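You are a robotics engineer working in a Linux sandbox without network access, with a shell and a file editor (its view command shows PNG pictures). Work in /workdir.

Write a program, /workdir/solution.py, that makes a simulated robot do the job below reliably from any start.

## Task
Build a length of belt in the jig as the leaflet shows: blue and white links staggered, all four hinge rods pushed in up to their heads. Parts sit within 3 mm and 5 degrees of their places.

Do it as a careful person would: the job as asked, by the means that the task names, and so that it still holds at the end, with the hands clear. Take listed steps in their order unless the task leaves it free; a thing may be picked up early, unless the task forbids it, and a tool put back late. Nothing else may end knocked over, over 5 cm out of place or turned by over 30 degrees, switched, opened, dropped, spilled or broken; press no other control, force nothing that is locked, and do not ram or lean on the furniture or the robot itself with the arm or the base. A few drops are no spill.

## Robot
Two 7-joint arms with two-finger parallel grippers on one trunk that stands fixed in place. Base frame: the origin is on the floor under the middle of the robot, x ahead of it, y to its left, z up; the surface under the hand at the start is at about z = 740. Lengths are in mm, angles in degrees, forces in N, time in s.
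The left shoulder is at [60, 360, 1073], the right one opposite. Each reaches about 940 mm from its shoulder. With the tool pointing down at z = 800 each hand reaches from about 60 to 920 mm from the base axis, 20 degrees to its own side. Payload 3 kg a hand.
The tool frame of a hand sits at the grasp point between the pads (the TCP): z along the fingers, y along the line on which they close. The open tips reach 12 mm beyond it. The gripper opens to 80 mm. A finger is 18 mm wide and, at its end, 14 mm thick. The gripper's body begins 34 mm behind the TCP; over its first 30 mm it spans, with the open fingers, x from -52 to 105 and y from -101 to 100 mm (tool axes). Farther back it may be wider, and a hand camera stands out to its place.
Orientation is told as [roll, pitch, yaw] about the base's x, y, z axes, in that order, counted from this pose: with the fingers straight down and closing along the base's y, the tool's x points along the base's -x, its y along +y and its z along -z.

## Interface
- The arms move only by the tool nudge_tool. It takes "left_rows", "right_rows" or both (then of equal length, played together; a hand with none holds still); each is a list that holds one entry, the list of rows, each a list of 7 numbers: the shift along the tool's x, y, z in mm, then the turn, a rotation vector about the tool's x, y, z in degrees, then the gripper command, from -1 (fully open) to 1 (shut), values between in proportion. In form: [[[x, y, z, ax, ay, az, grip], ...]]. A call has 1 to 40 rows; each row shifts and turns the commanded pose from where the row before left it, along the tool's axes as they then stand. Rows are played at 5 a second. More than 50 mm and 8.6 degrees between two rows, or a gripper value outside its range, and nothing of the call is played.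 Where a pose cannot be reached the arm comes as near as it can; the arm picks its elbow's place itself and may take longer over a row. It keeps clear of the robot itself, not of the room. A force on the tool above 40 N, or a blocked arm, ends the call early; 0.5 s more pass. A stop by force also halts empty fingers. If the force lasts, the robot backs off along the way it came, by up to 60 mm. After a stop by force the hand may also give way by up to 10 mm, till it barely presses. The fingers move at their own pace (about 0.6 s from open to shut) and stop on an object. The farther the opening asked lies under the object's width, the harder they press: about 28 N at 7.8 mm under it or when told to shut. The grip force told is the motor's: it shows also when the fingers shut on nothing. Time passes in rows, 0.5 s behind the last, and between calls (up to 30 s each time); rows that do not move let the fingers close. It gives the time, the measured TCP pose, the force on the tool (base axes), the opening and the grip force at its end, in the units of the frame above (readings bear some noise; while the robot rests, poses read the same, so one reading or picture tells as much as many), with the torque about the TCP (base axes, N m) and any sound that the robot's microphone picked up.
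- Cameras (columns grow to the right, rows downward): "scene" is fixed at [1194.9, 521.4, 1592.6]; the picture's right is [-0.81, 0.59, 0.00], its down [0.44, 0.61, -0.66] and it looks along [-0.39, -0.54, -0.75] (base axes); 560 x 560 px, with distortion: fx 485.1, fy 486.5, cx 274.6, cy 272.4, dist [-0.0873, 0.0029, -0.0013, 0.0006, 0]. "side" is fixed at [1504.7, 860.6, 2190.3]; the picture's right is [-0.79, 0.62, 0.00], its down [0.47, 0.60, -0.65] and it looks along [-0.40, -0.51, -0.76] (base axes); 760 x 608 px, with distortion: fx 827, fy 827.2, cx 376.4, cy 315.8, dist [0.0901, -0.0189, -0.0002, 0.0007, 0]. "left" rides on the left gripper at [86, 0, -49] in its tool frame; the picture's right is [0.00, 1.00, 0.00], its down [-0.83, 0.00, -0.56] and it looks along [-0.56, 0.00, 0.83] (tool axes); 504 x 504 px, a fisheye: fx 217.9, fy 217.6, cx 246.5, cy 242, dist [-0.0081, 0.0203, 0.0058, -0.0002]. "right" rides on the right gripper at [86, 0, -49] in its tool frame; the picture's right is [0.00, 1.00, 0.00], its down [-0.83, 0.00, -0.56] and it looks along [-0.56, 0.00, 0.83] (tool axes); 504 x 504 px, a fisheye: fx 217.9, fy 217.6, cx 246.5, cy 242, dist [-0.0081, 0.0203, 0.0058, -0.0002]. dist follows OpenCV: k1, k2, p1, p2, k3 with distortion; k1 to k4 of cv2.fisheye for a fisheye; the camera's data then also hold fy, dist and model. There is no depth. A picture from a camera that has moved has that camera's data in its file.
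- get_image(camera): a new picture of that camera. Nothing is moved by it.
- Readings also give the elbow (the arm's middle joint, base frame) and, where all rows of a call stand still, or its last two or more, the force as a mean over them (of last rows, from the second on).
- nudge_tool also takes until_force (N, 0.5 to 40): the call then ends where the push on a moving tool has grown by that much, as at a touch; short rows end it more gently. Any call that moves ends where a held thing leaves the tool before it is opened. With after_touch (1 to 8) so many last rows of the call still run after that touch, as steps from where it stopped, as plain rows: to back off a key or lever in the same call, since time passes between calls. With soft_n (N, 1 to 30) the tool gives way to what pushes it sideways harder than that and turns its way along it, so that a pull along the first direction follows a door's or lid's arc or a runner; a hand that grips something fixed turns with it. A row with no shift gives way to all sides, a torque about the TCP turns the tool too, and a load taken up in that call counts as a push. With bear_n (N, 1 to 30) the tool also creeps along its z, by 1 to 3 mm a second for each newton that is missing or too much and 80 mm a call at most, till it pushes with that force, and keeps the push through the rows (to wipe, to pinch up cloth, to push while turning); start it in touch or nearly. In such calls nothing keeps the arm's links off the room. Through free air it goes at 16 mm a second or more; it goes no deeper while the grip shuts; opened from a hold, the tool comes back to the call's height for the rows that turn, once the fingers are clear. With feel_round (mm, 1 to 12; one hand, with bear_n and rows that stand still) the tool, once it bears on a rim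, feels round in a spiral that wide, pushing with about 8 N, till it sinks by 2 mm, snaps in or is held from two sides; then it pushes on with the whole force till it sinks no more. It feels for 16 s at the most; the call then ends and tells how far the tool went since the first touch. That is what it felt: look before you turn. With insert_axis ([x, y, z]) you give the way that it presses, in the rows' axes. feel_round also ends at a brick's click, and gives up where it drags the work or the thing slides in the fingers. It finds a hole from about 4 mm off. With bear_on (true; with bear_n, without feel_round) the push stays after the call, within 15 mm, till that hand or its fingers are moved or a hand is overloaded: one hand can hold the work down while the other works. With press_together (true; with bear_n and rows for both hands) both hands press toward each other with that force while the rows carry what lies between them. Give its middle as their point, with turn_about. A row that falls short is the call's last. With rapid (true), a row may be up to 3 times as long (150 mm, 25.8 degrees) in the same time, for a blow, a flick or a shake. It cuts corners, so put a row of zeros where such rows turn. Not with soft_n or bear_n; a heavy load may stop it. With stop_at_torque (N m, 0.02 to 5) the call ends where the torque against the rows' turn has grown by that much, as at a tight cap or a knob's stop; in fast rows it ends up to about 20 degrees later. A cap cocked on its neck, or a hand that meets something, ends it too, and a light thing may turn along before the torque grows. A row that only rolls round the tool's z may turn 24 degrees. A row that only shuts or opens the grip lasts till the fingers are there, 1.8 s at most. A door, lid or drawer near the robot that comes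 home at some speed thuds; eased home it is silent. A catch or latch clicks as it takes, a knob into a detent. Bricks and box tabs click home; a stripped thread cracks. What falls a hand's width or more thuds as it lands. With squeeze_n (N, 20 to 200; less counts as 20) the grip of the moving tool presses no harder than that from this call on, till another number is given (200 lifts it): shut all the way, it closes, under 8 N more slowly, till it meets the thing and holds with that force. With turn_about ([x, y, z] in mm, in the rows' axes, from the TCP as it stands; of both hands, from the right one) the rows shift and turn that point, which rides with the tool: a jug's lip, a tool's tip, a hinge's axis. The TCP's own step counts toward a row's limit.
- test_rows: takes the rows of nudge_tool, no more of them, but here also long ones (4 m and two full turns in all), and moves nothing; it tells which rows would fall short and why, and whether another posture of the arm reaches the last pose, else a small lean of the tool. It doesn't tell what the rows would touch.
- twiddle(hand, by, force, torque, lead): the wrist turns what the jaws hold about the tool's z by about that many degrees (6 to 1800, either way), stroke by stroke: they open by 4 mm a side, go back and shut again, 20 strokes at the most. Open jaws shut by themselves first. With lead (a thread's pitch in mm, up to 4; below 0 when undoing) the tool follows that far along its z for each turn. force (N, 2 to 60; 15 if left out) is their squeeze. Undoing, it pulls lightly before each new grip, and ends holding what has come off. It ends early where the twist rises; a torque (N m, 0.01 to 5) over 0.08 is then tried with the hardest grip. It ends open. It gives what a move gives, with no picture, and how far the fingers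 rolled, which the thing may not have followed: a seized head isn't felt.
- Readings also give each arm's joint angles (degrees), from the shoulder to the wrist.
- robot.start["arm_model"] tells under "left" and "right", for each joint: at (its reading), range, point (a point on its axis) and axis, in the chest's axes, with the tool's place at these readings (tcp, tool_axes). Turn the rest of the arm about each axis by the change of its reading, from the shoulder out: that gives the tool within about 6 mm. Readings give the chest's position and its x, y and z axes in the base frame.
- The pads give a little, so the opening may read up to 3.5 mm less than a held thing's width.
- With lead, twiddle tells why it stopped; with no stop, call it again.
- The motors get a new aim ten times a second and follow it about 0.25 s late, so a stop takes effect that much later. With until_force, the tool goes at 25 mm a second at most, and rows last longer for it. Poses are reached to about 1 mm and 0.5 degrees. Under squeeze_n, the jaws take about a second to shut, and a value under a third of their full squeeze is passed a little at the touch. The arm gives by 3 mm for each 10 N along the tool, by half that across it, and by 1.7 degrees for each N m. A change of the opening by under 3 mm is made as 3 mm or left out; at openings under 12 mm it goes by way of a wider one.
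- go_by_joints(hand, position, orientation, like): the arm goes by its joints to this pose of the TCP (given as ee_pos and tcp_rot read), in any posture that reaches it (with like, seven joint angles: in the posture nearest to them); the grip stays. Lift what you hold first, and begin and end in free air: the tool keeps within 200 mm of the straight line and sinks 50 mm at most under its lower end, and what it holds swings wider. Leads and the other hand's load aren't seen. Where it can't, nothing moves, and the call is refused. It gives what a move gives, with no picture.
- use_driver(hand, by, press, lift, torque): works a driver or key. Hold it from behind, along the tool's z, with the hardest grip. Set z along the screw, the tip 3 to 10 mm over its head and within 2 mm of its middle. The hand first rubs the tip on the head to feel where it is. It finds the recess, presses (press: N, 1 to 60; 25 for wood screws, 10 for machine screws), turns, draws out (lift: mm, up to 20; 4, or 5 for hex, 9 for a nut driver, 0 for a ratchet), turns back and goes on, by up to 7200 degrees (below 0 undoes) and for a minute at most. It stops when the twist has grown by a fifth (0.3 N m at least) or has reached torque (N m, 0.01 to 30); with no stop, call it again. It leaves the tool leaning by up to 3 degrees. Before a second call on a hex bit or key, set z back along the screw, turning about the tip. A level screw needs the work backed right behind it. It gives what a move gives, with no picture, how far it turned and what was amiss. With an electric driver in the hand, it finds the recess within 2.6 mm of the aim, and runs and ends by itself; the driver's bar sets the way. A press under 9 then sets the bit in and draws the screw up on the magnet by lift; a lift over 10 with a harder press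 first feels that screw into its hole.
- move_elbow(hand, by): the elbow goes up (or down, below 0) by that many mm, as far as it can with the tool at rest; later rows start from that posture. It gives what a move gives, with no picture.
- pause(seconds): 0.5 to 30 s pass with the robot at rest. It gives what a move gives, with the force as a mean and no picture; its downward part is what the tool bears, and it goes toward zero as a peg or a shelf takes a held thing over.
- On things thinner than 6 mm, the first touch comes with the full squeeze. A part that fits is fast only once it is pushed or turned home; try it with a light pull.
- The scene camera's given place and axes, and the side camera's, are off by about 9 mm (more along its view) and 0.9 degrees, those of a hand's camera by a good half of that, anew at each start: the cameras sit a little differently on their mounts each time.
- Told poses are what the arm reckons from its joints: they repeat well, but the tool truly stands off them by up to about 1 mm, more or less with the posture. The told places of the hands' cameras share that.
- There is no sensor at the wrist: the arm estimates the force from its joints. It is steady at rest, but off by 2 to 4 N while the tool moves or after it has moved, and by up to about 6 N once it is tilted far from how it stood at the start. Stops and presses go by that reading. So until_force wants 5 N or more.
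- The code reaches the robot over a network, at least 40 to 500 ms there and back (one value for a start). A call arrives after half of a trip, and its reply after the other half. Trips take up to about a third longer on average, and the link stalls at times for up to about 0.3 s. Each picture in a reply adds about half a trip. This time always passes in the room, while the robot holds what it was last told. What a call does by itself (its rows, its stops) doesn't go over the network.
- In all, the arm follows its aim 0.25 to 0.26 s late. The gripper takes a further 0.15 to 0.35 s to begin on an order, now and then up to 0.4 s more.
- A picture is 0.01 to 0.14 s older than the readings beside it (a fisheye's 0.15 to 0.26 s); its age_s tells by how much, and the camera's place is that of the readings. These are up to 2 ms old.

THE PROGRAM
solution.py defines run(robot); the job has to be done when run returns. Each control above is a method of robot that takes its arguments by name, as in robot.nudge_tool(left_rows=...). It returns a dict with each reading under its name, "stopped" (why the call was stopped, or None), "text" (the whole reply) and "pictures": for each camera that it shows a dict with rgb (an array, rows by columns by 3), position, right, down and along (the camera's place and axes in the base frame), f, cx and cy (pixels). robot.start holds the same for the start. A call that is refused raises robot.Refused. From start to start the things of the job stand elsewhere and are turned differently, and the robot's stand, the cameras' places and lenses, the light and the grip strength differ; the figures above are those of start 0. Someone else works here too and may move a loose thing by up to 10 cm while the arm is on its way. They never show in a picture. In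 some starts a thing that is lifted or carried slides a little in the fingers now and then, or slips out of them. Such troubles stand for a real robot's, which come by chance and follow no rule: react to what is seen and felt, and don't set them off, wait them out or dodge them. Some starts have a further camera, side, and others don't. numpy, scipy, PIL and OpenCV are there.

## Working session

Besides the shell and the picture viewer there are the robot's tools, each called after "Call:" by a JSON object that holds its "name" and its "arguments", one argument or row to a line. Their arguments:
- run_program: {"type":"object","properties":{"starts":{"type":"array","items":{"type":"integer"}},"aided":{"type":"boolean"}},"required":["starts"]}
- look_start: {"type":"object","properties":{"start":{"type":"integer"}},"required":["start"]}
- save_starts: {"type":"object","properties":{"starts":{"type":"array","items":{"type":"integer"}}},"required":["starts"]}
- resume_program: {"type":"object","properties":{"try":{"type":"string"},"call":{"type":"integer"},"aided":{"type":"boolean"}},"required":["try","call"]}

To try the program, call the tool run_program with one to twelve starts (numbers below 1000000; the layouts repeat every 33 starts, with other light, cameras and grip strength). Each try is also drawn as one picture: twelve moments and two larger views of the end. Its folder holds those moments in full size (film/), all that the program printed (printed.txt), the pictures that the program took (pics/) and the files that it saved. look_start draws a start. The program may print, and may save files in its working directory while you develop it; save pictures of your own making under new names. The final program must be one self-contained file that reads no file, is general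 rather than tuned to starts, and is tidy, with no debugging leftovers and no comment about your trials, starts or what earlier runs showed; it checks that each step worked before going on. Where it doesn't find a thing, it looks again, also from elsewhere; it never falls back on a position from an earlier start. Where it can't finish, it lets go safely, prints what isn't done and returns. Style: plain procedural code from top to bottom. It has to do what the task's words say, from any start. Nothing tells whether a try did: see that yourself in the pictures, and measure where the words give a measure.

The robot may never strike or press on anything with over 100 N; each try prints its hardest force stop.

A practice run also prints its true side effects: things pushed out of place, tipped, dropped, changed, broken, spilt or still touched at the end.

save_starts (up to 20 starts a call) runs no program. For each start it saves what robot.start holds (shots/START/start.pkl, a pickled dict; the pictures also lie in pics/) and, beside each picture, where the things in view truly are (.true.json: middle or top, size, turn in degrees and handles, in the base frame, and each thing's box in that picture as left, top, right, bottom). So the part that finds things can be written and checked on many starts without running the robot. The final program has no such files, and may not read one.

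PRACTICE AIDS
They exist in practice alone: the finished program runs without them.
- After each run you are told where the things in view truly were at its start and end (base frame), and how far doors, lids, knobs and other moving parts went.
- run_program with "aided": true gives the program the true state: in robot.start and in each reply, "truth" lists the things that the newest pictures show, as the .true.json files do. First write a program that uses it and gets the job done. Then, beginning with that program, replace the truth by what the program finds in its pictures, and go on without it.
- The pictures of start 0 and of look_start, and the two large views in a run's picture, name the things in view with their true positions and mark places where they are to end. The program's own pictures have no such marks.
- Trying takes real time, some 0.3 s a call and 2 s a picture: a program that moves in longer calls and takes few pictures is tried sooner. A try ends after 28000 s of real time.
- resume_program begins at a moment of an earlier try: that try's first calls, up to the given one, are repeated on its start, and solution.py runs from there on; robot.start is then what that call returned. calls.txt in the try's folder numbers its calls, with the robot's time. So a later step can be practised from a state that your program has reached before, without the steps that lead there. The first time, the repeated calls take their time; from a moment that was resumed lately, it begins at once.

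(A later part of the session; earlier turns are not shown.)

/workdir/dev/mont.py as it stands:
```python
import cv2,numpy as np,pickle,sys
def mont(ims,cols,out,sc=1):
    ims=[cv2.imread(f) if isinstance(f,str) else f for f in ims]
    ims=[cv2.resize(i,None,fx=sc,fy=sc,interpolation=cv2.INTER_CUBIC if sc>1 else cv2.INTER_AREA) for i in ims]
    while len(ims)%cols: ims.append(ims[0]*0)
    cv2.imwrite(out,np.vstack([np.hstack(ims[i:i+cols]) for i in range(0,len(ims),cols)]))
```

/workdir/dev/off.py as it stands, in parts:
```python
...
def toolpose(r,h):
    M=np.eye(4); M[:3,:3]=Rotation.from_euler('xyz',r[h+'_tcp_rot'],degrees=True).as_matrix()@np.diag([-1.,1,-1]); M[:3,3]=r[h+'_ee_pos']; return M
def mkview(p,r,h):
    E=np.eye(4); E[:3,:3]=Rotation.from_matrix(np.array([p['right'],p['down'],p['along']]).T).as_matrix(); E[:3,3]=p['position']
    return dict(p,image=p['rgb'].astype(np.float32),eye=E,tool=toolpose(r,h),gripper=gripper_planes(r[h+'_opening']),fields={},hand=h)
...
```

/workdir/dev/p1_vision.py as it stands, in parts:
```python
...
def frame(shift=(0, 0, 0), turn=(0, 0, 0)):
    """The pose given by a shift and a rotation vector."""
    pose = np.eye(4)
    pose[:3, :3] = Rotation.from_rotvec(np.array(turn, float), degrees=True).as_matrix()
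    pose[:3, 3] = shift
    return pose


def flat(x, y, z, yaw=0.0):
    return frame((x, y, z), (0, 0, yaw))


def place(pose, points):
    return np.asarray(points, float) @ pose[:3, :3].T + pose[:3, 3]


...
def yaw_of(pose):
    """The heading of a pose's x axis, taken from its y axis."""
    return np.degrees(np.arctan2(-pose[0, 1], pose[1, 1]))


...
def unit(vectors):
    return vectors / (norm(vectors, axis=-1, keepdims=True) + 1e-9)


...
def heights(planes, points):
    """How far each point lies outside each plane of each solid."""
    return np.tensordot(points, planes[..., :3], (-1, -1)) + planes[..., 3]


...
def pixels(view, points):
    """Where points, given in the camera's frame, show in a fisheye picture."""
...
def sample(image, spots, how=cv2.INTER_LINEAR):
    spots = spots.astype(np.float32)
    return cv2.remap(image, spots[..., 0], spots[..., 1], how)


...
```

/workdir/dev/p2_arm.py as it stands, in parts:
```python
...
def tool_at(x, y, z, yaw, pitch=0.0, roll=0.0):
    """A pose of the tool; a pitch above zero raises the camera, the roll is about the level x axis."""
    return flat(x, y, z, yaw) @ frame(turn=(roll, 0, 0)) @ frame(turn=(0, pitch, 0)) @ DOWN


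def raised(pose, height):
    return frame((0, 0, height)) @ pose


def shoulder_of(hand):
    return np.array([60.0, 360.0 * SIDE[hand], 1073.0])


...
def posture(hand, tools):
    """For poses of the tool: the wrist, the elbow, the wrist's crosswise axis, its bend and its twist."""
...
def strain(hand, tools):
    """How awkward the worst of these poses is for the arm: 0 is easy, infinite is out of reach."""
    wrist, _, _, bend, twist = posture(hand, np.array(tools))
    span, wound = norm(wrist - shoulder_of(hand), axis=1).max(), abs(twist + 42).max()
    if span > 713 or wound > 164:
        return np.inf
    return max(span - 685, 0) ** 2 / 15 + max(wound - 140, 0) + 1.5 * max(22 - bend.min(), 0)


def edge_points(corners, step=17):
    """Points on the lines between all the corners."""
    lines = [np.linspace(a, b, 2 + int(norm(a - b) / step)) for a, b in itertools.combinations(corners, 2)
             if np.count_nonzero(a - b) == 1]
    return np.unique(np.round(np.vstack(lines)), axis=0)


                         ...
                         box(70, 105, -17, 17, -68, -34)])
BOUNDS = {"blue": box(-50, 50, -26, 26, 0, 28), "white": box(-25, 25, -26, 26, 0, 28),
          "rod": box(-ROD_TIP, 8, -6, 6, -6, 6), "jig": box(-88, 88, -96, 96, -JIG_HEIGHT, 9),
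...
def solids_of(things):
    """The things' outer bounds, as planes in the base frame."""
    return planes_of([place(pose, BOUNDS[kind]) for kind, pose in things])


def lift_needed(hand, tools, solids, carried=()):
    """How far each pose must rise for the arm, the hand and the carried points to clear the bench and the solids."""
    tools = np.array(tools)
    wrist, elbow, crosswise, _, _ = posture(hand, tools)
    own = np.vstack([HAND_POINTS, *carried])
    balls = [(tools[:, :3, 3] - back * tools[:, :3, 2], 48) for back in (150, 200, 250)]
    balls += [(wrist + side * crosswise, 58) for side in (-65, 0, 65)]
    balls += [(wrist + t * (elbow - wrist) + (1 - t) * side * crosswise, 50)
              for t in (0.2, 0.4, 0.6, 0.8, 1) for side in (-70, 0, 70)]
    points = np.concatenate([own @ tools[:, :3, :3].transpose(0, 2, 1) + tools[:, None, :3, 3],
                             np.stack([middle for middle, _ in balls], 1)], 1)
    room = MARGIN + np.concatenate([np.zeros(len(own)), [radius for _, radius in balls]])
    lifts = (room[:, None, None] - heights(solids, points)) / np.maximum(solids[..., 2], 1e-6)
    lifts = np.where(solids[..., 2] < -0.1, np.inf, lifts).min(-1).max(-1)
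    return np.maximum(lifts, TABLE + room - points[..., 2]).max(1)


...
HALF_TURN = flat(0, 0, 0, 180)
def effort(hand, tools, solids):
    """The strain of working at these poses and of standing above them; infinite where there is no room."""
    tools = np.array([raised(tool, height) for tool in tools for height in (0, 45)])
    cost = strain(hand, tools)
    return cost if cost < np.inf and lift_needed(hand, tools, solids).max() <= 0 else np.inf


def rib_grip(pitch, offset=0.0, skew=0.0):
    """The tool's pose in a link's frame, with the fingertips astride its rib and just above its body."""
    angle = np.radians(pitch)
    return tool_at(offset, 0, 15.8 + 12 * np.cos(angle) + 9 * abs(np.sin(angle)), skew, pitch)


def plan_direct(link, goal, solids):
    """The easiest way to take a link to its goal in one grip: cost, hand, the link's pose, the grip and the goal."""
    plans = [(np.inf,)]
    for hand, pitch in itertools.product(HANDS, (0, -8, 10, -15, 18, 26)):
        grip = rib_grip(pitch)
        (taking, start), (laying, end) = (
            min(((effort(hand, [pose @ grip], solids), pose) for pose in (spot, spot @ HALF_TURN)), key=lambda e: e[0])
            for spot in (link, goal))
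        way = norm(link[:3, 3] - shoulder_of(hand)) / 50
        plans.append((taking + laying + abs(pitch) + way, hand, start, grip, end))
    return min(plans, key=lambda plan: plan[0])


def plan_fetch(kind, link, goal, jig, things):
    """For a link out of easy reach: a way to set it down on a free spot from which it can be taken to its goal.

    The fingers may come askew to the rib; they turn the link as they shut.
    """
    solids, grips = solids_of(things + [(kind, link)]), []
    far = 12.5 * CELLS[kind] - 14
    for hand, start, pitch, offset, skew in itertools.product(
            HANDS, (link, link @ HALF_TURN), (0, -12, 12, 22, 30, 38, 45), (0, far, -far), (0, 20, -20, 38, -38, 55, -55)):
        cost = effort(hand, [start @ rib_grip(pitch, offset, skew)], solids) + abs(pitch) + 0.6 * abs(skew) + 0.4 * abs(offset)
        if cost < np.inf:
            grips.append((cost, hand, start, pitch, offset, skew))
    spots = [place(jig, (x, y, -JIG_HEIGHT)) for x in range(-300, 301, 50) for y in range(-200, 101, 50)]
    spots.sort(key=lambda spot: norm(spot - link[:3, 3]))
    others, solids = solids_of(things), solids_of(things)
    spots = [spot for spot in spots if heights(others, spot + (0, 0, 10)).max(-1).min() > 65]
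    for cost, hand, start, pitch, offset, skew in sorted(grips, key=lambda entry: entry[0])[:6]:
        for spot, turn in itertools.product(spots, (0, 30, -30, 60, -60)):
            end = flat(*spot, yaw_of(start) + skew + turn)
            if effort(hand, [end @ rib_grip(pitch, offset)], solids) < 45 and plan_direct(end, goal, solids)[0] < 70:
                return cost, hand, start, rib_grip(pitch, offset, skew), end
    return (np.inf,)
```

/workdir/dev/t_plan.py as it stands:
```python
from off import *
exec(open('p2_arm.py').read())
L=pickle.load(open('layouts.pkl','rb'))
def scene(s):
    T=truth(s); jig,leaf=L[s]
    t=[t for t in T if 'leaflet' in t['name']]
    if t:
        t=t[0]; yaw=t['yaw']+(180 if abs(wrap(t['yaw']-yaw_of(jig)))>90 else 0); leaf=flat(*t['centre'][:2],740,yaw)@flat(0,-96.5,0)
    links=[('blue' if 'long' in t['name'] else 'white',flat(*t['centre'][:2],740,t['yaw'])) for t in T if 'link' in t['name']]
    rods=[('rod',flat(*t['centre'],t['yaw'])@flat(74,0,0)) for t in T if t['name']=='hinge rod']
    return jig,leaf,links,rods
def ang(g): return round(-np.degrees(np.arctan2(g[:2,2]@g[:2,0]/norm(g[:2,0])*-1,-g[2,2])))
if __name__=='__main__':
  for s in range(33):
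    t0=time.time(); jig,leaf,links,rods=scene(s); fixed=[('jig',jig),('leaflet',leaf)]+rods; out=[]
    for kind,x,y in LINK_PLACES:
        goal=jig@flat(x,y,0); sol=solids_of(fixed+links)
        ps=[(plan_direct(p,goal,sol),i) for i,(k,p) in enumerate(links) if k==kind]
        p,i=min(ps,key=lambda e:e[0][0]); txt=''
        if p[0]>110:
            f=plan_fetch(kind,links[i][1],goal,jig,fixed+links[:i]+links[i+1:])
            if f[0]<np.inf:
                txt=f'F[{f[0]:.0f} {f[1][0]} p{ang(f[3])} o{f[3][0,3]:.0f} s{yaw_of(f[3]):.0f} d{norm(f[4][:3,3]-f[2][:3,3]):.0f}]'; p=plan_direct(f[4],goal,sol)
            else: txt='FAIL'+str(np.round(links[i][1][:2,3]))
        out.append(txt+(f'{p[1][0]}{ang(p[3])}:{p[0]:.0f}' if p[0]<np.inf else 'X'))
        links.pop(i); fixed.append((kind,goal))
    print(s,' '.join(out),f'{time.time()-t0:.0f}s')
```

Call:
{"name": "run_program", "arguments": {
  "starts": [4]
}}

```text
start 4: the program ran to its end; ended at 31 s after 23 calls; force stops 0; side effects: none; picture: runs/007_start4/film.png
truly, at the start (base frame, mm): long belt link middle [399.0, 76.0, 754.0], turned 80.0 degrees; short belt link middle [393.0, 203.0, 754.0], turned 168.0 degrees; long belt link middle [449.0, 398.0, 754.0], turned 14.0 degrees; short belt link middle [494.0, 316.0, 754.0], turned 174.0 degrees; long belt link middle [707.0, 258.0, 754.0], turned -114.0 degrees; short belt link middle [599.0, 252.0, 754.0], turned 63.0 degrees; long belt link middle [630.0, -134.0, 754.0], turned 167.0 degrees; short belt link middle [499.0, -69.0, 754.0], turned 171.0 degrees; hinge rod middle [510.0, -275.0, 759.0], turned -100.0 degrees; hinge rod middle [543.0, -281.0, 759.0], turned -100.0 degrees; hinge rod middle [577.0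, -286.0, 759.0], turned -100.0 degrees; hinge rod middle [610.0, -292.0, 759.0], turned -100.0 degrees; rod rest middle [561.0, -278.0, 750.0], turned -100.0 degrees; belt leaflet middle [907.0, 129.0, 873.0], turned -92.0 degrees
truly, at the end (base frame, mm): long belt link middle [399.0, 76.0, 754.0], turned 80.0 degrees; short belt link middle [393.0, 203.0, 754.0], turned 168.0 degrees; long belt link middle [449.0, 398.0, 754.0], turned 14.0 degrees; short belt link middle [494.0, 316.0, 754.0], turned 174.0 degrees; long belt link middle [707.0, 258.0, 754.0], turned -114.0 degrees; short belt link middle [599.0, 252.0, 754.0], turned 63.0 degrees; long belt link middle [630.0, -134.0, 754.0], turned 167.0 degrees; short belt link middle [499.0, -69.0, 754.0], turned 171.0 degrees; hinge rod middle [510.0, -275.0, 759.0], turned -100.0 degrees; hinge rod middle [543.0, -281.0, 759.0], turned -100.0 degrees; hinge rod middle [577.0, -286.0, 759.0], turned -100.0 degrees; hinge rod middle [610.0, -292.0, 759.0], turned -100.0 degrees; rod rest middle [561.0, -278.0, 750.0], turned -100.0 degrees
-0.1  0.1] None 21.6 []
dict_keys(['stopped', 'text', 'right hand would fall short', 'pictures']) right hand would fall short: row 1 (row 1: the arm is stretched; short by 88.0 mm and 0.0 degrees; no clear posture reaches the last pose from here)
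every row is in reach
move right [ 800 -400  900] -> [ 800.  -399.5  899.5] err [ 0.   0.5 -0.5] [0.  0.  0.1] None 24.3 []
[-25.8, 50.5, 32.7, 75.2, -28.1, 62.3, 10.3] [-0.3, -0.6, -2.0] [339.1, -445.0, 1221.1]
move right [ 840 -400  900] -> [ 840.1 -399.6  900.7] err [0.1 0.4 0.7] [-0.1 -0.   0.1] None 25.5 []
[-19.3, 59.8, 30.5, 56.5, -28.0, 70.0, 7.4] [-1.4, 0.8, -1.3] [364.9, -422.0, 1171.0]
move right [ 850 -400  900] -> [ 849.9 -400.9  900.2] err [-0.1 -0.9  0.2] [-0.1 -0.   0.1] None 26.4 []
[-17.2, 63.2, 29.9, 49.6, -27.9, 72.7, 6.2] [-0.2, 0.6, -1.0] [372.0, -414.0, 1152.0]
move right [ 855 -400  900] -> [ 855.7 -399.8  900.2] err [0.7 0.2 0.2] [-0.1 -0.1 -0.5] None 27.2 []
[-15.7, 65.4, 29.4, 45.1, -27.7, 74.4, 6.0] [-0.8, -0.2, -0.4] [376.0, -407.1, 1139.0]
move right [ 860 -400  900] -> [ 859.6 -400.7  899.6] err [-0.4 -0.7 -0.4] [ 0.3  0.1 -0. ] None 28.9 []
[-14.3, 68.1, 29.2, 39.7, -27.4, 76.7, 4.3] [-0.9, 0.9, 0.8] [380.0, -399.8, 1124.0]
move right [ 865 -400  900] -> [ 864.6 -400.8  900.4] err [-0.4 -0.8  0.4] [-0.1 -0.1 -0. ] None 29.8 []
[-11.8, 71.7, 28.4, 32.0, -27.4, 79.7, 3.0] [-1.5, 0.3, -0.1] [383.9, -388.0, 1103.0]
move right [ 870 -400  900] -> [ 866.  -399.9  900.3] err [-4.   0.1  0.3] [-0.1 -0.2  0.1] None 30.6 []
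[-10.9, 73.1, 28.0, 29.2, -27.2, 80.6, 2.5] [-1.0, 0.7, -1.1] [385.0, -383.1, 1095.1]
clock: 30.6
left_ee_pos: [518.3, 259.6, 1150.8]
left_tcp_rot: [-0.1, 0.1, -90.0]
left_wrist_force: [1.7, 1.6, -2.2]
left_wrist_torque: [-0.18, 0.11, -0.05]
left_opening: 80.0
left_grasp_force: 0.1
left_joint angles: [15.7, -16.3, -3.0, 124.4, -0.9, 72.0, -76.9]
left_elbow: [52.1, 366.9, 1399.0]
right_ee_pos: [866.0, -399.9, 900.3]
right_tcp_rot: [-0.1, -0.2, 0.1]
right_wrist_force: [-1.0, 0.7, -1.1]
right_wrist_torque: [-0.32, -0.11, 0.12]
right_opening: 16.4
right_grasp_force: 0.1
right_joint angles: [-10.9, 73.1, 28.0, 29.2, -27.2, 80.6, 2.5]
right_elbow: [385.0, -383.1, 1095.1]
right hand out of reach, approached as far as the arm can: row 1 (row 1: the arm is stretched; short by 5.0 mm and 0.0 degrees)
right joints allow a turn about the tool's z of: [120.0, -210.0]
chest position: [0.2, 0.2, 1073.0]
chest axes: [[1.0, -0.0001, -0.0002], [0.0001, 1.0, -0.0001], [0.0002, 0.0001, 1.0]]
```

```bash
cd /workdir/dev; rm -f ../v/*.png; cut -c1-150 ../runs/007_start4/printed.txt | head -12; cat > t_prof.py <<'E'
from off import *
sh=pickle.load(open('/workdir/runs/007_start4/shots.pkl','rb')); ims=[]
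for s in (sh[0],sh[1],sh[2],sh[3]):
    v=mkview(s['pic'],s['last'],'left'); v['eye']=v['eye']@frame((0.3,2.4,-4.0)); T=toolpose(s['last'],'right')
    u,w=np.meshgrid(np.arange(-90,130,0.4),np.arange(-170,30,0.4))
    pts=place(inv(v['eye'])@T,np.dstack([u,u*0+12,w])); im=np.clip(sample(v['image'],pixels(v,pts),cv2.INTER_CUBIC),0,255).astype(np.uint8)[...,::-1].copy()
    for x in range(-80,130,20):
        for z in range(-160,30,20): cv2.circle(im,(int((x+90)/.4),int((z+170)/.4)),2 if x and z else 3,(0,0,255) if x and z else (0,255,255),-1)
    ims.append(im)
mont(ims,2,'../v/a.png')
E
python3 t_prof.py
```

```text
move left [ 520  260 1150] -> [ 519.7  260.5 1149.7] err [-0.3  0.5 -0.3] [-0.  -0.1 -0.2] None 3.2 []
move right [ 520 -100 1000] -> [ 519.7 -100.1  999.7] err [-0.3 -0.1 -0.3] [-0.1 -0.   0.1] None 4.8 []
move right [520  95 950] -> [521.1  95.  951.3] err [1.1 0.  1.3] [ 0.   0.  -0.1] None 6.9 []
move left [ 520  190 1130] -> [ 520.2  189.7 1129.4] err [ 0.2 -0.3 -0.6] [ 0.1 -0.1 -0. ] None 7.9 []
move left [ 560  190 1130] -> [ 560.   190.6 1130.3] err [0.  0.6 0.3] [-0.   0.2 -0. ] None 9.0 []
move left [ 450  190 1130] -> [ 451.2  189.1 1129.4] err [ 1.2 -0.9 -0.6] [-0.   0.1 -0. ] None 11.3 []
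move left [ 520  260 1150] -> [ 518.   259.5 1151.1] err [-2.  -0.5  1.1] [0.1 0.1 0. ] None 13.5 []
move right [520   0 960] -> [5.197e+02 3.000e-01 9.589e+02] err [-0.3  0.3 -1.1] [ 0.1 -0.1 -0.3] None 15.6 []
move right [ 560   40 1000] -> [ 560.    39.8 1000.2] err [ 0.  -0.2  0.2] [0.08 0.2  0.16] None 18.1 []
move right [ 520 -300 1000] -> [ 520.9 -299.2  999.7] err [ 0.9  0.8 -0.3] [ 0.1 -0.1  0.1] None 21.6 []
dict_keys(['stopped', 'text', 'right hand would fall short', 'pictures']) right hand would fall short: row 1 (row 1: the arm is stretched; short by 88
every row is in reach
```

View /workdir/v/a.png

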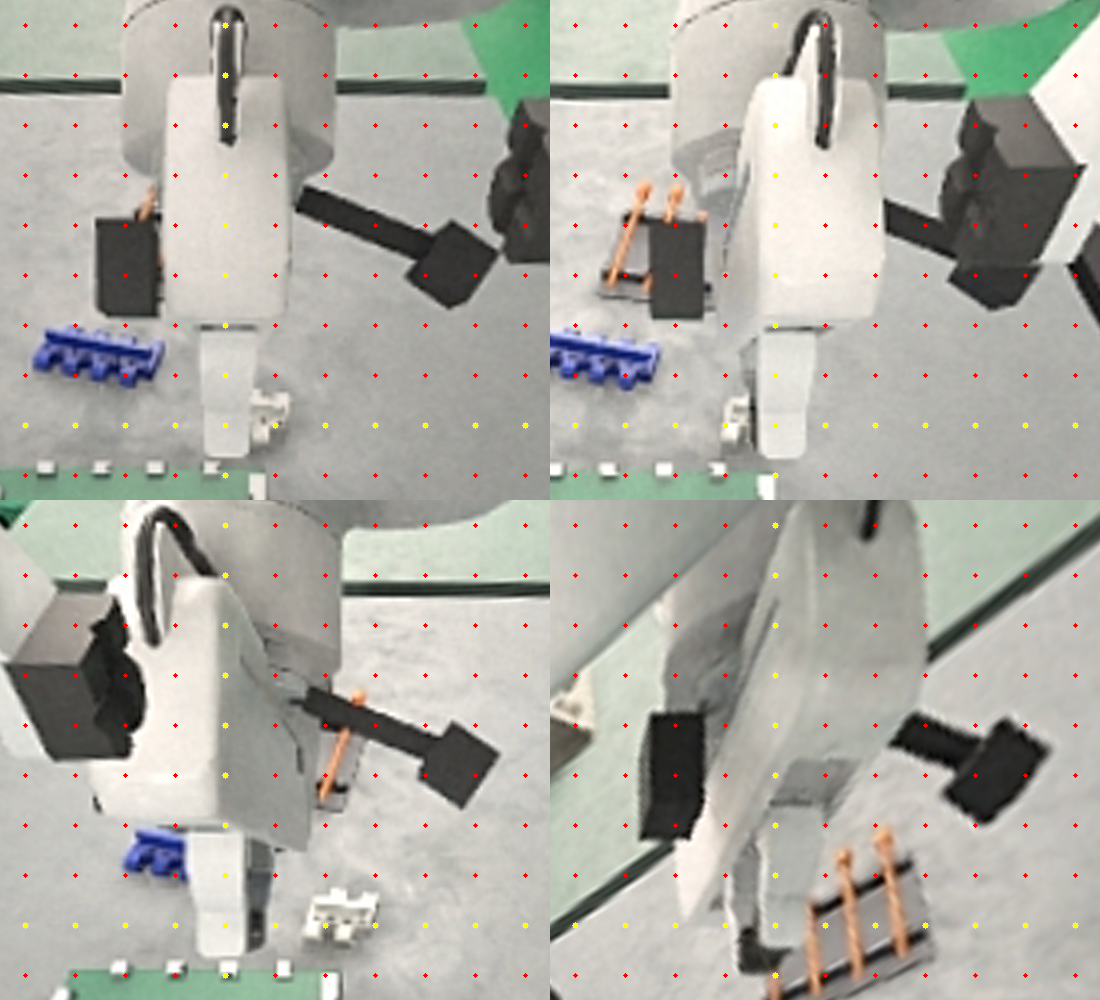

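```bash
cd /workdir/dev
python3 - <<'E'
s=open('p2_arm.py').read()
a=s.index("def edge_points"); b=s.index("BOUNDS =")
s=s[:a]+'''HAND_POINTS = np.vstack([[(x, y, z) for x, z in ((-17, -36), (17, -36), (-31, -88), (31, -88)) for y in np.linspace(-102, 102, 11)],
                         box(-20, 20, -100, 100, -140, -60), box(-52, -52, -20, 20, -83, -43),
                         [(x, y, z) for x, z in ((73, -63), (91, -46), (109, -65)) for y in (-14, 14)]])
'''+s[b:]
a=s.index("    balls = [(tools"); b=s.index("    points = np.concatenate([own")
s=s[:a]+'''    forearm = unit(elbow + 82 * unit(np.cross(crosswise, elbow - wrist)) - wrist)
    balls = [(tools[:, :3, 3] - back * tools[:, :3, 2], 46) for back in (150, 200, 250)]
    balls += [(wrist + back * forearm + side * crosswise, radius) for back, side, radius in FOREARM_BALLS]
    balls += [(elbow + side * crosswise, 60) for side in (-35, 35)]
'''+s[b:]
s=s.replace("BOUNDS =",'''FOREARM_BALLS = [(0, 0, 55), (0, 72, 55), (70, 88, 36), (130, 80, 36), (180, 45, 50), (230, 0, 58), (290, 0, 58), (350, 0, 58)]
BOUNDS =''')
s=s.replace("span > 713","span > 717")
a=s.index("def plan_fetch")
s=s[:a]+'''def opening_for(grip):
    """How far the fingers must be open to come down on both sides of the rib."""
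    skew = np.radians(yaw_of(grip))
    return 22 if abs(grip[2, 1]) > 0.05 and abs(skew) < 0.1 else 22 + 18 * abs(np.tan(skew)) + 6 / np.cos(skew)


def plan_fetch(kind, link, goal, jig, things):
    """For a link out of easy reach: a way to set it down on a free spot from which it can be taken to its goal.

    The fingers may come askew to the rib; they turn the link as they shut.
    """
    solids, grips, far = solids_of(things), [], 12.5 * CELLS[kind] - 13
    outline = np.array([(x, y, 8) for x in np.linspace(-far - 12, far + 12, 7) for y in (-25, 25)])
    for hand, start, pitch, offset, skew, roll in itertools.product(
            HANDS, (link, link @ HALF_TURN), (0, -15, -25, 15, 24, 31, 37, 43), (0, far, -far),
            (0, 20, -20, 38, -38, 55, -55), (0, 10, -10)):
        grip = rib_grip(pitch, offset, skew, roll)
        cost = abs(pitch) + 0.6 * abs(skew) + 0.4 * abs(offset) + 5 * abs(roll) + strain(hand, [start @ grip])
        if cost < np.inf:
            turned = place(start @ flat(offset, 0, 0, skew) @ flat(-offset, 0, 0), outline)
            squeeze = max(1 - heights(solids, turned).max(-1).min(), 0)
            grips.append((cost + 10 * squeeze, hand, start, grip, rib_grip(pitch, offset)))
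    grips.sort(key=lambda entry: entry[0])
    grips = (entry for entry in grips if effort(entry[1], [entry[2] @ entry[3]], solids) < np.inf)
    spots = [place(jig, (x, y, -JIG_HEIGHT)) for x in range(-300, 301, 50) for y in range(-200, 101, 50)]
    spots = [spot for spot in spots if heights(solids, spot + (0, 0, 10)).max(-1).min() > 62]
    spots.sort(key=lambda spot: norm(spot - link[:3, 3]))
    for cost, hand, start, grip, hold in itertools.islice(grips, 8):
        for spot, turn in itertools.product(spots, (0, 30, -30, 60, -60)):
            end = flat(*spot, yaw_of(start @ grip) + turn)
            if effort(hand, [end @ hold], solids) < 25:
                onward = plan_direct(end, goal, solids)[0]
                if onward < easiest(goal, solids) + 25:
                    return cost + onward, hand, start, grip, end
    return (np.inf,)
'''
s=s.replace('''def rib_grip(pitch, offset=0.0, skew=0.0):''','''def rib_grip(pitch, offset=0.0, skew=0.0, roll=0.0):''')
s=s.replace("15.8 + 12 * np.cos(angle) + 9 * abs(np.sin(angle)), skew, pitch)","15.8 + 12 * np.cos(angle) + 9 * abs(np.sin(angle)) + 0.3 * abs(roll), skew, pitch, roll)")
s=s.replace("def opening_for(grip):",'''def easiest(goal, solids):
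    return plan_direct(goal, goal, solids)[0]


def opening_for(grip):''')
s=s.replace("(0, -8, 10, -15, 18, 26)","(0, -9, 9, -17, 17, -24, 24)")
open('p2_arm.py','w').write(s)
s=open('t_plan.py').read()
a=s.index("if __name__")
s=s[:a]+'''if __name__=='__main__':
  for s in map(int,sys.argv[1:]) if sys.argv[1:] else range(33):
    t0=time.time(); jig,leaf,links,rods=scene(s); fixed=[('jig',jig),('leaflet',leaf)]+rods; out=[]
    def fetch(i,goal):
        kind=links[i][0]; f=plan_fetch(kind,links[i][1],goal,jig,fixed+links[:i]+links[i+1:])
        if f[0]==np.inf: return 'FAIL'+str(np.round(links[i][1][:2,3]))
        links[i]=(kind,f[4])
        return f'F[{f[0]:.0f} {kind[0]}{f[1][0]} p{ang(f[3])} o{f[3][0,3]:.0f} s{yaw_of(f[3]):.0f} r{np.degrees(f[3][2,1]):.0f} d{norm(f[4][:3,3]-f[2][:3,3]):.0f}]'
    for i,(k,p) in enumerate(links):
        sol=solids_of(fixed+links)
        if plan_direct(p,p,sol)[0]>110: out.append(fetch(i,jig))
    for kind,x,y in LINK_PLACES:
        goal=jig@flat(x,y,0); sol=solids_of(fixed+links)
        ps=[(plan_direct(p,goal,sol),i) for i,(k,p) in enumerate(links) if k==kind]
        p,i=min(ps,key=lambda e:e[0][0]); txt=''
        if p[0]>easiest(goal,sol)+45:
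            txt=fetch(i,goal); p=plan_direct(links[i][1],goal,sol)
        out.append(txt+(f'{p[1][0]}{ang(p[3])}:{p[0]:.0f}' if p[0]<np.inf else 'X'))
        links.pop(i); fixed.append((kind,goal))
    print(s,' '.join(out),f'{time.time()-t0:.0f}s')
'''
open('t_plan.py','w').write(s)
E
python3 - <<'E'
import sys; sys.path.insert(0,'/workdir/dev')
from t_plan import *
T=tool_at(700,200,800,0)[None]; w,e,c,b,t=posture('left',T); print(w,e,c,unit(np.cross(c,e-w)))
E
python3 t_plan.py
```

```text
[[ 614.62745999  221.343135   1007.        ]] [[ 321.29175411  294.67706147 1257.73519655]] [[0.24253563 0.9701425  0.        ]] [[ 0.61926902 -0.15481725  0.76976457]]
0 F[123 wr p-25 o-12 s-55 r0 d91] F[49 bl p0 o0 s55 r0 d401] l0:14 r-9:23 r-17:27 l0:16 r0:19 r-17:36 l17:39 r0:19 2s
1 F[63 wl p-15 o0 s55 r0 d204] l0:14 l0:14 l0:15 l0:15 l0:15 r0:15 r0:24 r0:15 1s
2 r0:14 l0:13 r0:14 l9:24 r-9:26 r0:15 F[45 wr p15 o0 s-20 r0 d113]r0:17 r-24:41 1s
3 F[140 bl p0 o37 s20 r-10 d97] F[78 wr p-25 o-12 s38 r0 d79] l0:13 l-9:26 r0:14 r-17:30 r17:28 r0:16 r-9:26 l-17:35 2s
4 r0:13 l0:13 l0:14 r0:14 l0:15 r0:15 l-9:20 l-9:21 1s
5 l0:15 l0:14 r0:14 l0:15 r0:15 l0:16 l17:27 r0:16 1s
6 l0:13 l0:13 r0:14 l0:14 r0:14 l0:16 l-9:23 l0:14 1s
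7 FAIL[872.  -5.] r0:14 r0:16 r0:15 l0:14 r-24:53 r24:39 FAIL[872.  -5.]X F[72 br p-25 o0 s-20 r0 d20]r-17:35 2s
8 r-17:33 X r-9:23 l0:16 r0:14 r0:16 r0:17 r-17:39 1s
9 F[75 br p-25 o-37 s-0 r0 d77] l0:14 l0:16 r0:14 r-9:22 r0:16 l0:16 r0:16 r-17:35 1s
10 r0:14 l0:14 l0:14 l0:15 l0:15 l0:15 l-17:37 r-9:25 1s
11 l0:13 r0:14 r0:14 l0:14 l0:15 l0:20 l9:20 r0:15 1s
12 l0:13 r0:13 r0:17 r0:14 l0:15 l0:17 r-9:31 l9:22 1s
13 r0:13 l0:13 l0:15 l0:14 l0:15 r0:16 l0:24 r-9:24 1s
14 r0:14 l0:14 l0:14 l0:14 r0:15 l0:15 l0:16 r0:16 1s
15 l0:13 l0:13 r0:14 l0:13 l0:14 r0:14 l0:17 r0:19 1s
16 FAIL[876. -43.] l-9:23 l0:16 r0:16 r-17:29 r0:14 F[71 wr p-25 o0 s-20 r0 d299]l-17:34 FAIL[876. -43.]X r-9:26 3s
17 FAIL[860. -88.] FAIL[ 899. -267.] r0:14 r0:13 r0:16 l0:20 FAIL[860. -88.]X l0:13 r0:16 FAIL[ 899. -267.]X 2s
18 F[54 bl p-25 o-37 s-0 r0 d315] r0:14 r0:14 r0:17 l0:13 r0:19 r9:20 r-9:34 l0:14 1s
19 F[78 wr p-25 o0 s-38 r0 d122] r0:13 r0:17 l0:15 r0:14 r-17:35 r-9:26 l-24:94 F[50 bl p0 o0 s-0 r0 d145]r-24:50 2s
20 F[42 bl p15 o0 s-20 r0 d160] l0:14 l0:15 r0:15 l0:14 r0:14 l0:19 l-9:25 l0:15 1s
21 r0:14 l0:13 l0:13 l0:14 l-9:26 l0:14 r0:20 l-9:26 1s
22 F[80 wl p-25 o-12 s20 r0 d485] l0:14 l0:13 l0:14 l0:15 r0:15 r0:16 F[36 wr p0 o0 s-38 r0 d36]r0:13 l0:20 2s
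23 FAIL[ 456. -394.] r0:13 r0:13 r0:14 r0:15 r0:15 l-24:48 F[47 wr p24 o12 s-0 r0 d106]r0:18 r0:16 2s
24 F[90 wr p-25 o0 s-55 r0 d66] r0:14 r-9:26 r9:21 l9:33 l-17:35 r-9:26 l-17:35 r-17:37 1s
25 F[36 bl p0 o0 s-38 r0 d291] F[88 wl p43 o0 s38 r0 d158] l0:13 l0:15 r0:13 l0:14 r0:14 r0:15 r-9:26 r0:15 2s
26 F[88 wl p-25 o0 s-38 r0 d22] l0:13 l-9:26 r0:13 l0:15 r0:16 r-9:26 l-17:35 l0:20 1s
27 FAIL[888.  59.] l0:14 l0:18 l-9:26 l0:15 l0:16 l0:32 FAIL[888.  59.]X l-9:27 1s
28 l0:13 l0:15 l0:16 r0:15 l0:15 l0:16 l0:16 r0:16 1s
29 l0:14 l0:13 l0:15 r0:16 l-9:20 r0:15 l9:22 r-9:26 1s
30 F[58 bl p-25 o-37 s-0 r0 d152] l0:13 r0:13 l0:14 r0:15 l0:15 l0:22 l0:16 F[34 bl p0 o0 s-0 r0 d0]l-17:34 2s
31 F[38 bl p0 o0 s-38 r0 d188] FAIL[ 885. -231.] r0:14 r-17:32 r0:14 r0:15 F[38 br p0 o0 s38 r0 d33]r0:15 r0:15 FAIL[ 885. -231.]X F[46 bl p0 o0 s38 r0 d52]l0:16 3s
32 r0:14 r0:13 r0:15 l0:14 r0:15 l0:15 r0:16 l-9:21 1s
```

```bash
cd /workdir/dev; cat > t_dbg.py <<'E'
from t_plan import *
def parts(hand,tool,things):
    tools=tool[None]; wrist,elbow,crosswise,bend,twist=posture(hand,tools)
    out=[]
    for k,p in things:
        l=lift_needed(hand,tools,solids_of([(k,p)]))[0]
        if l>0: out.append(f'{k}:{l:.0f}')
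    return f'span {norm(wrist-shoulder_of(hand)):.0f} twist {twist[0]:.0f} bend {bend[0]:.0f} '+' '.join(out)
for s,x in [(7,872),(16,876),(17,860),(17,899),(23,456),(27,888),(31,885)]:
    jig,leaf,links,rods=scene(s); i=[i for i,(k,p) in enumerate(links) if abs(p[0,3]-x)<1][0]; kind,link=links.pop(i); things=[('jig',jig),('leaflet',leaf)]+rods+links
    solids=solids_of(things); far=12.5*CELLS[kind]-13; res=[]
    for hand,fl,pitch,offset,skew in itertools.product(HANDS,(0,180),(0,-15,-25,-33,15,24,31,37,43),(0,far,-far),(0,20,-20,38,-38,55,-55)):
        T=link@flat(0,0,0,fl)@rib_grip(pitch,offset,skew); c=strain(hand,[T,raised(T,45)])
        if c<np.inf: res.append((max(lift_needed(hand,[T],solids)[0],0),c,hand,fl,pitch,offset,skew,T))
    res.sort(key=lambda e:e[:2]); print(s,x,len(res),sum(r[0]==0 for r in res))
    for r in res[:3]: print('   ',np.round(r[:2]),r[2:7],parts(r[2],r[7],things))
E
python3 t_dbg.py
```

```text
7 872 5 0
    [41. 52.] ('right', 0, 43, 12.0, -55) span 706 twist -182 bend 8 leaflet:41
    [42. 51.] ('right', 0, 37, 12.0, -55) span 710 twist -182 bend 17 leaflet:42
    [48. 60.] ('right', 180, -33, -12.0, -55) span 715 twist -2 bend 25 jig:14 leaflet:48
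16 876 12 0
    [83. 53.] ('right', 0, 43, 12.0, -55) span 698 twist -201 bend 7 jig:2 leaflet:83
    [85. 46.] ('right', 0, 37, 12.0, -55) span 703 twist -198 bend 16 leaflet:85
    [91. 56.] ('right', 180, -33, -12.0, -38) span 714 twist -40 bend 31 leaflet:91 blue:13
17 860 48 0
    [15.  0.] ('right', 180, -25, -37.0, -38) span 685 twist -34 bend 29 jig:5 leaflet:15
    [17. 39.] ('right', 0, 37, 37.0, -55) span 662 twist -196 bend 5 leaflet:17
    [18. 53.] ('right', 0, 43, 37.0, -55) span 658 twist -199 bend -2 leaflet:18
17 899 57 0
    [34.  1.] ('right', 180, 31, 0, 55) span 689 twist -148 bend 22 leaflet:34
    [34.  4.] ('right', 0, -33, 0, 55) span 686 twist 33 bend 20 leaflet:34
    [34.  0.] ('right', 180, 31, 37.0, 55) span 683 twist -145 bend 22 leaflet:34
23 456 405 63
    [0. 0.] ('right', 0, 24, 0, -20) span 400 twist 23 bend 41 
    [0. 0.] ('right', 0, 24, 0, -38) span 386 twist 37 bend 37 
    [0. 0.] ('right', 0, 24, 0, -55) span 368 twist 51 bend 32 
27 888 19 0
    [ 5. 62.] ('left', 180, 31, 12.0, -55) span 712 twist -195 bend 27 jig:5
    [ 5. 47.] ('left', 180, 31, 12.0, -38) span 711 twist -170 bend 26 jig:5
    [12. 73.] ('left', 180, 37, 0, -55) span 713 twist -198 bend 20 jig:12
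31 885 119 0
    [3. 0.] ('right', 180, -25, -12.0, 20) span 677 twist -28 bend 25 leaflet:3
    [6. 1.] ('right', 180, -25, -12.0, 0) span 673 twist -2 bend 21 leaflet:6
    [7. 0.] ('right', 0, 24, 12.0, 0) span 675 twist -181 bend 23 jig:2 leaflet:7
```

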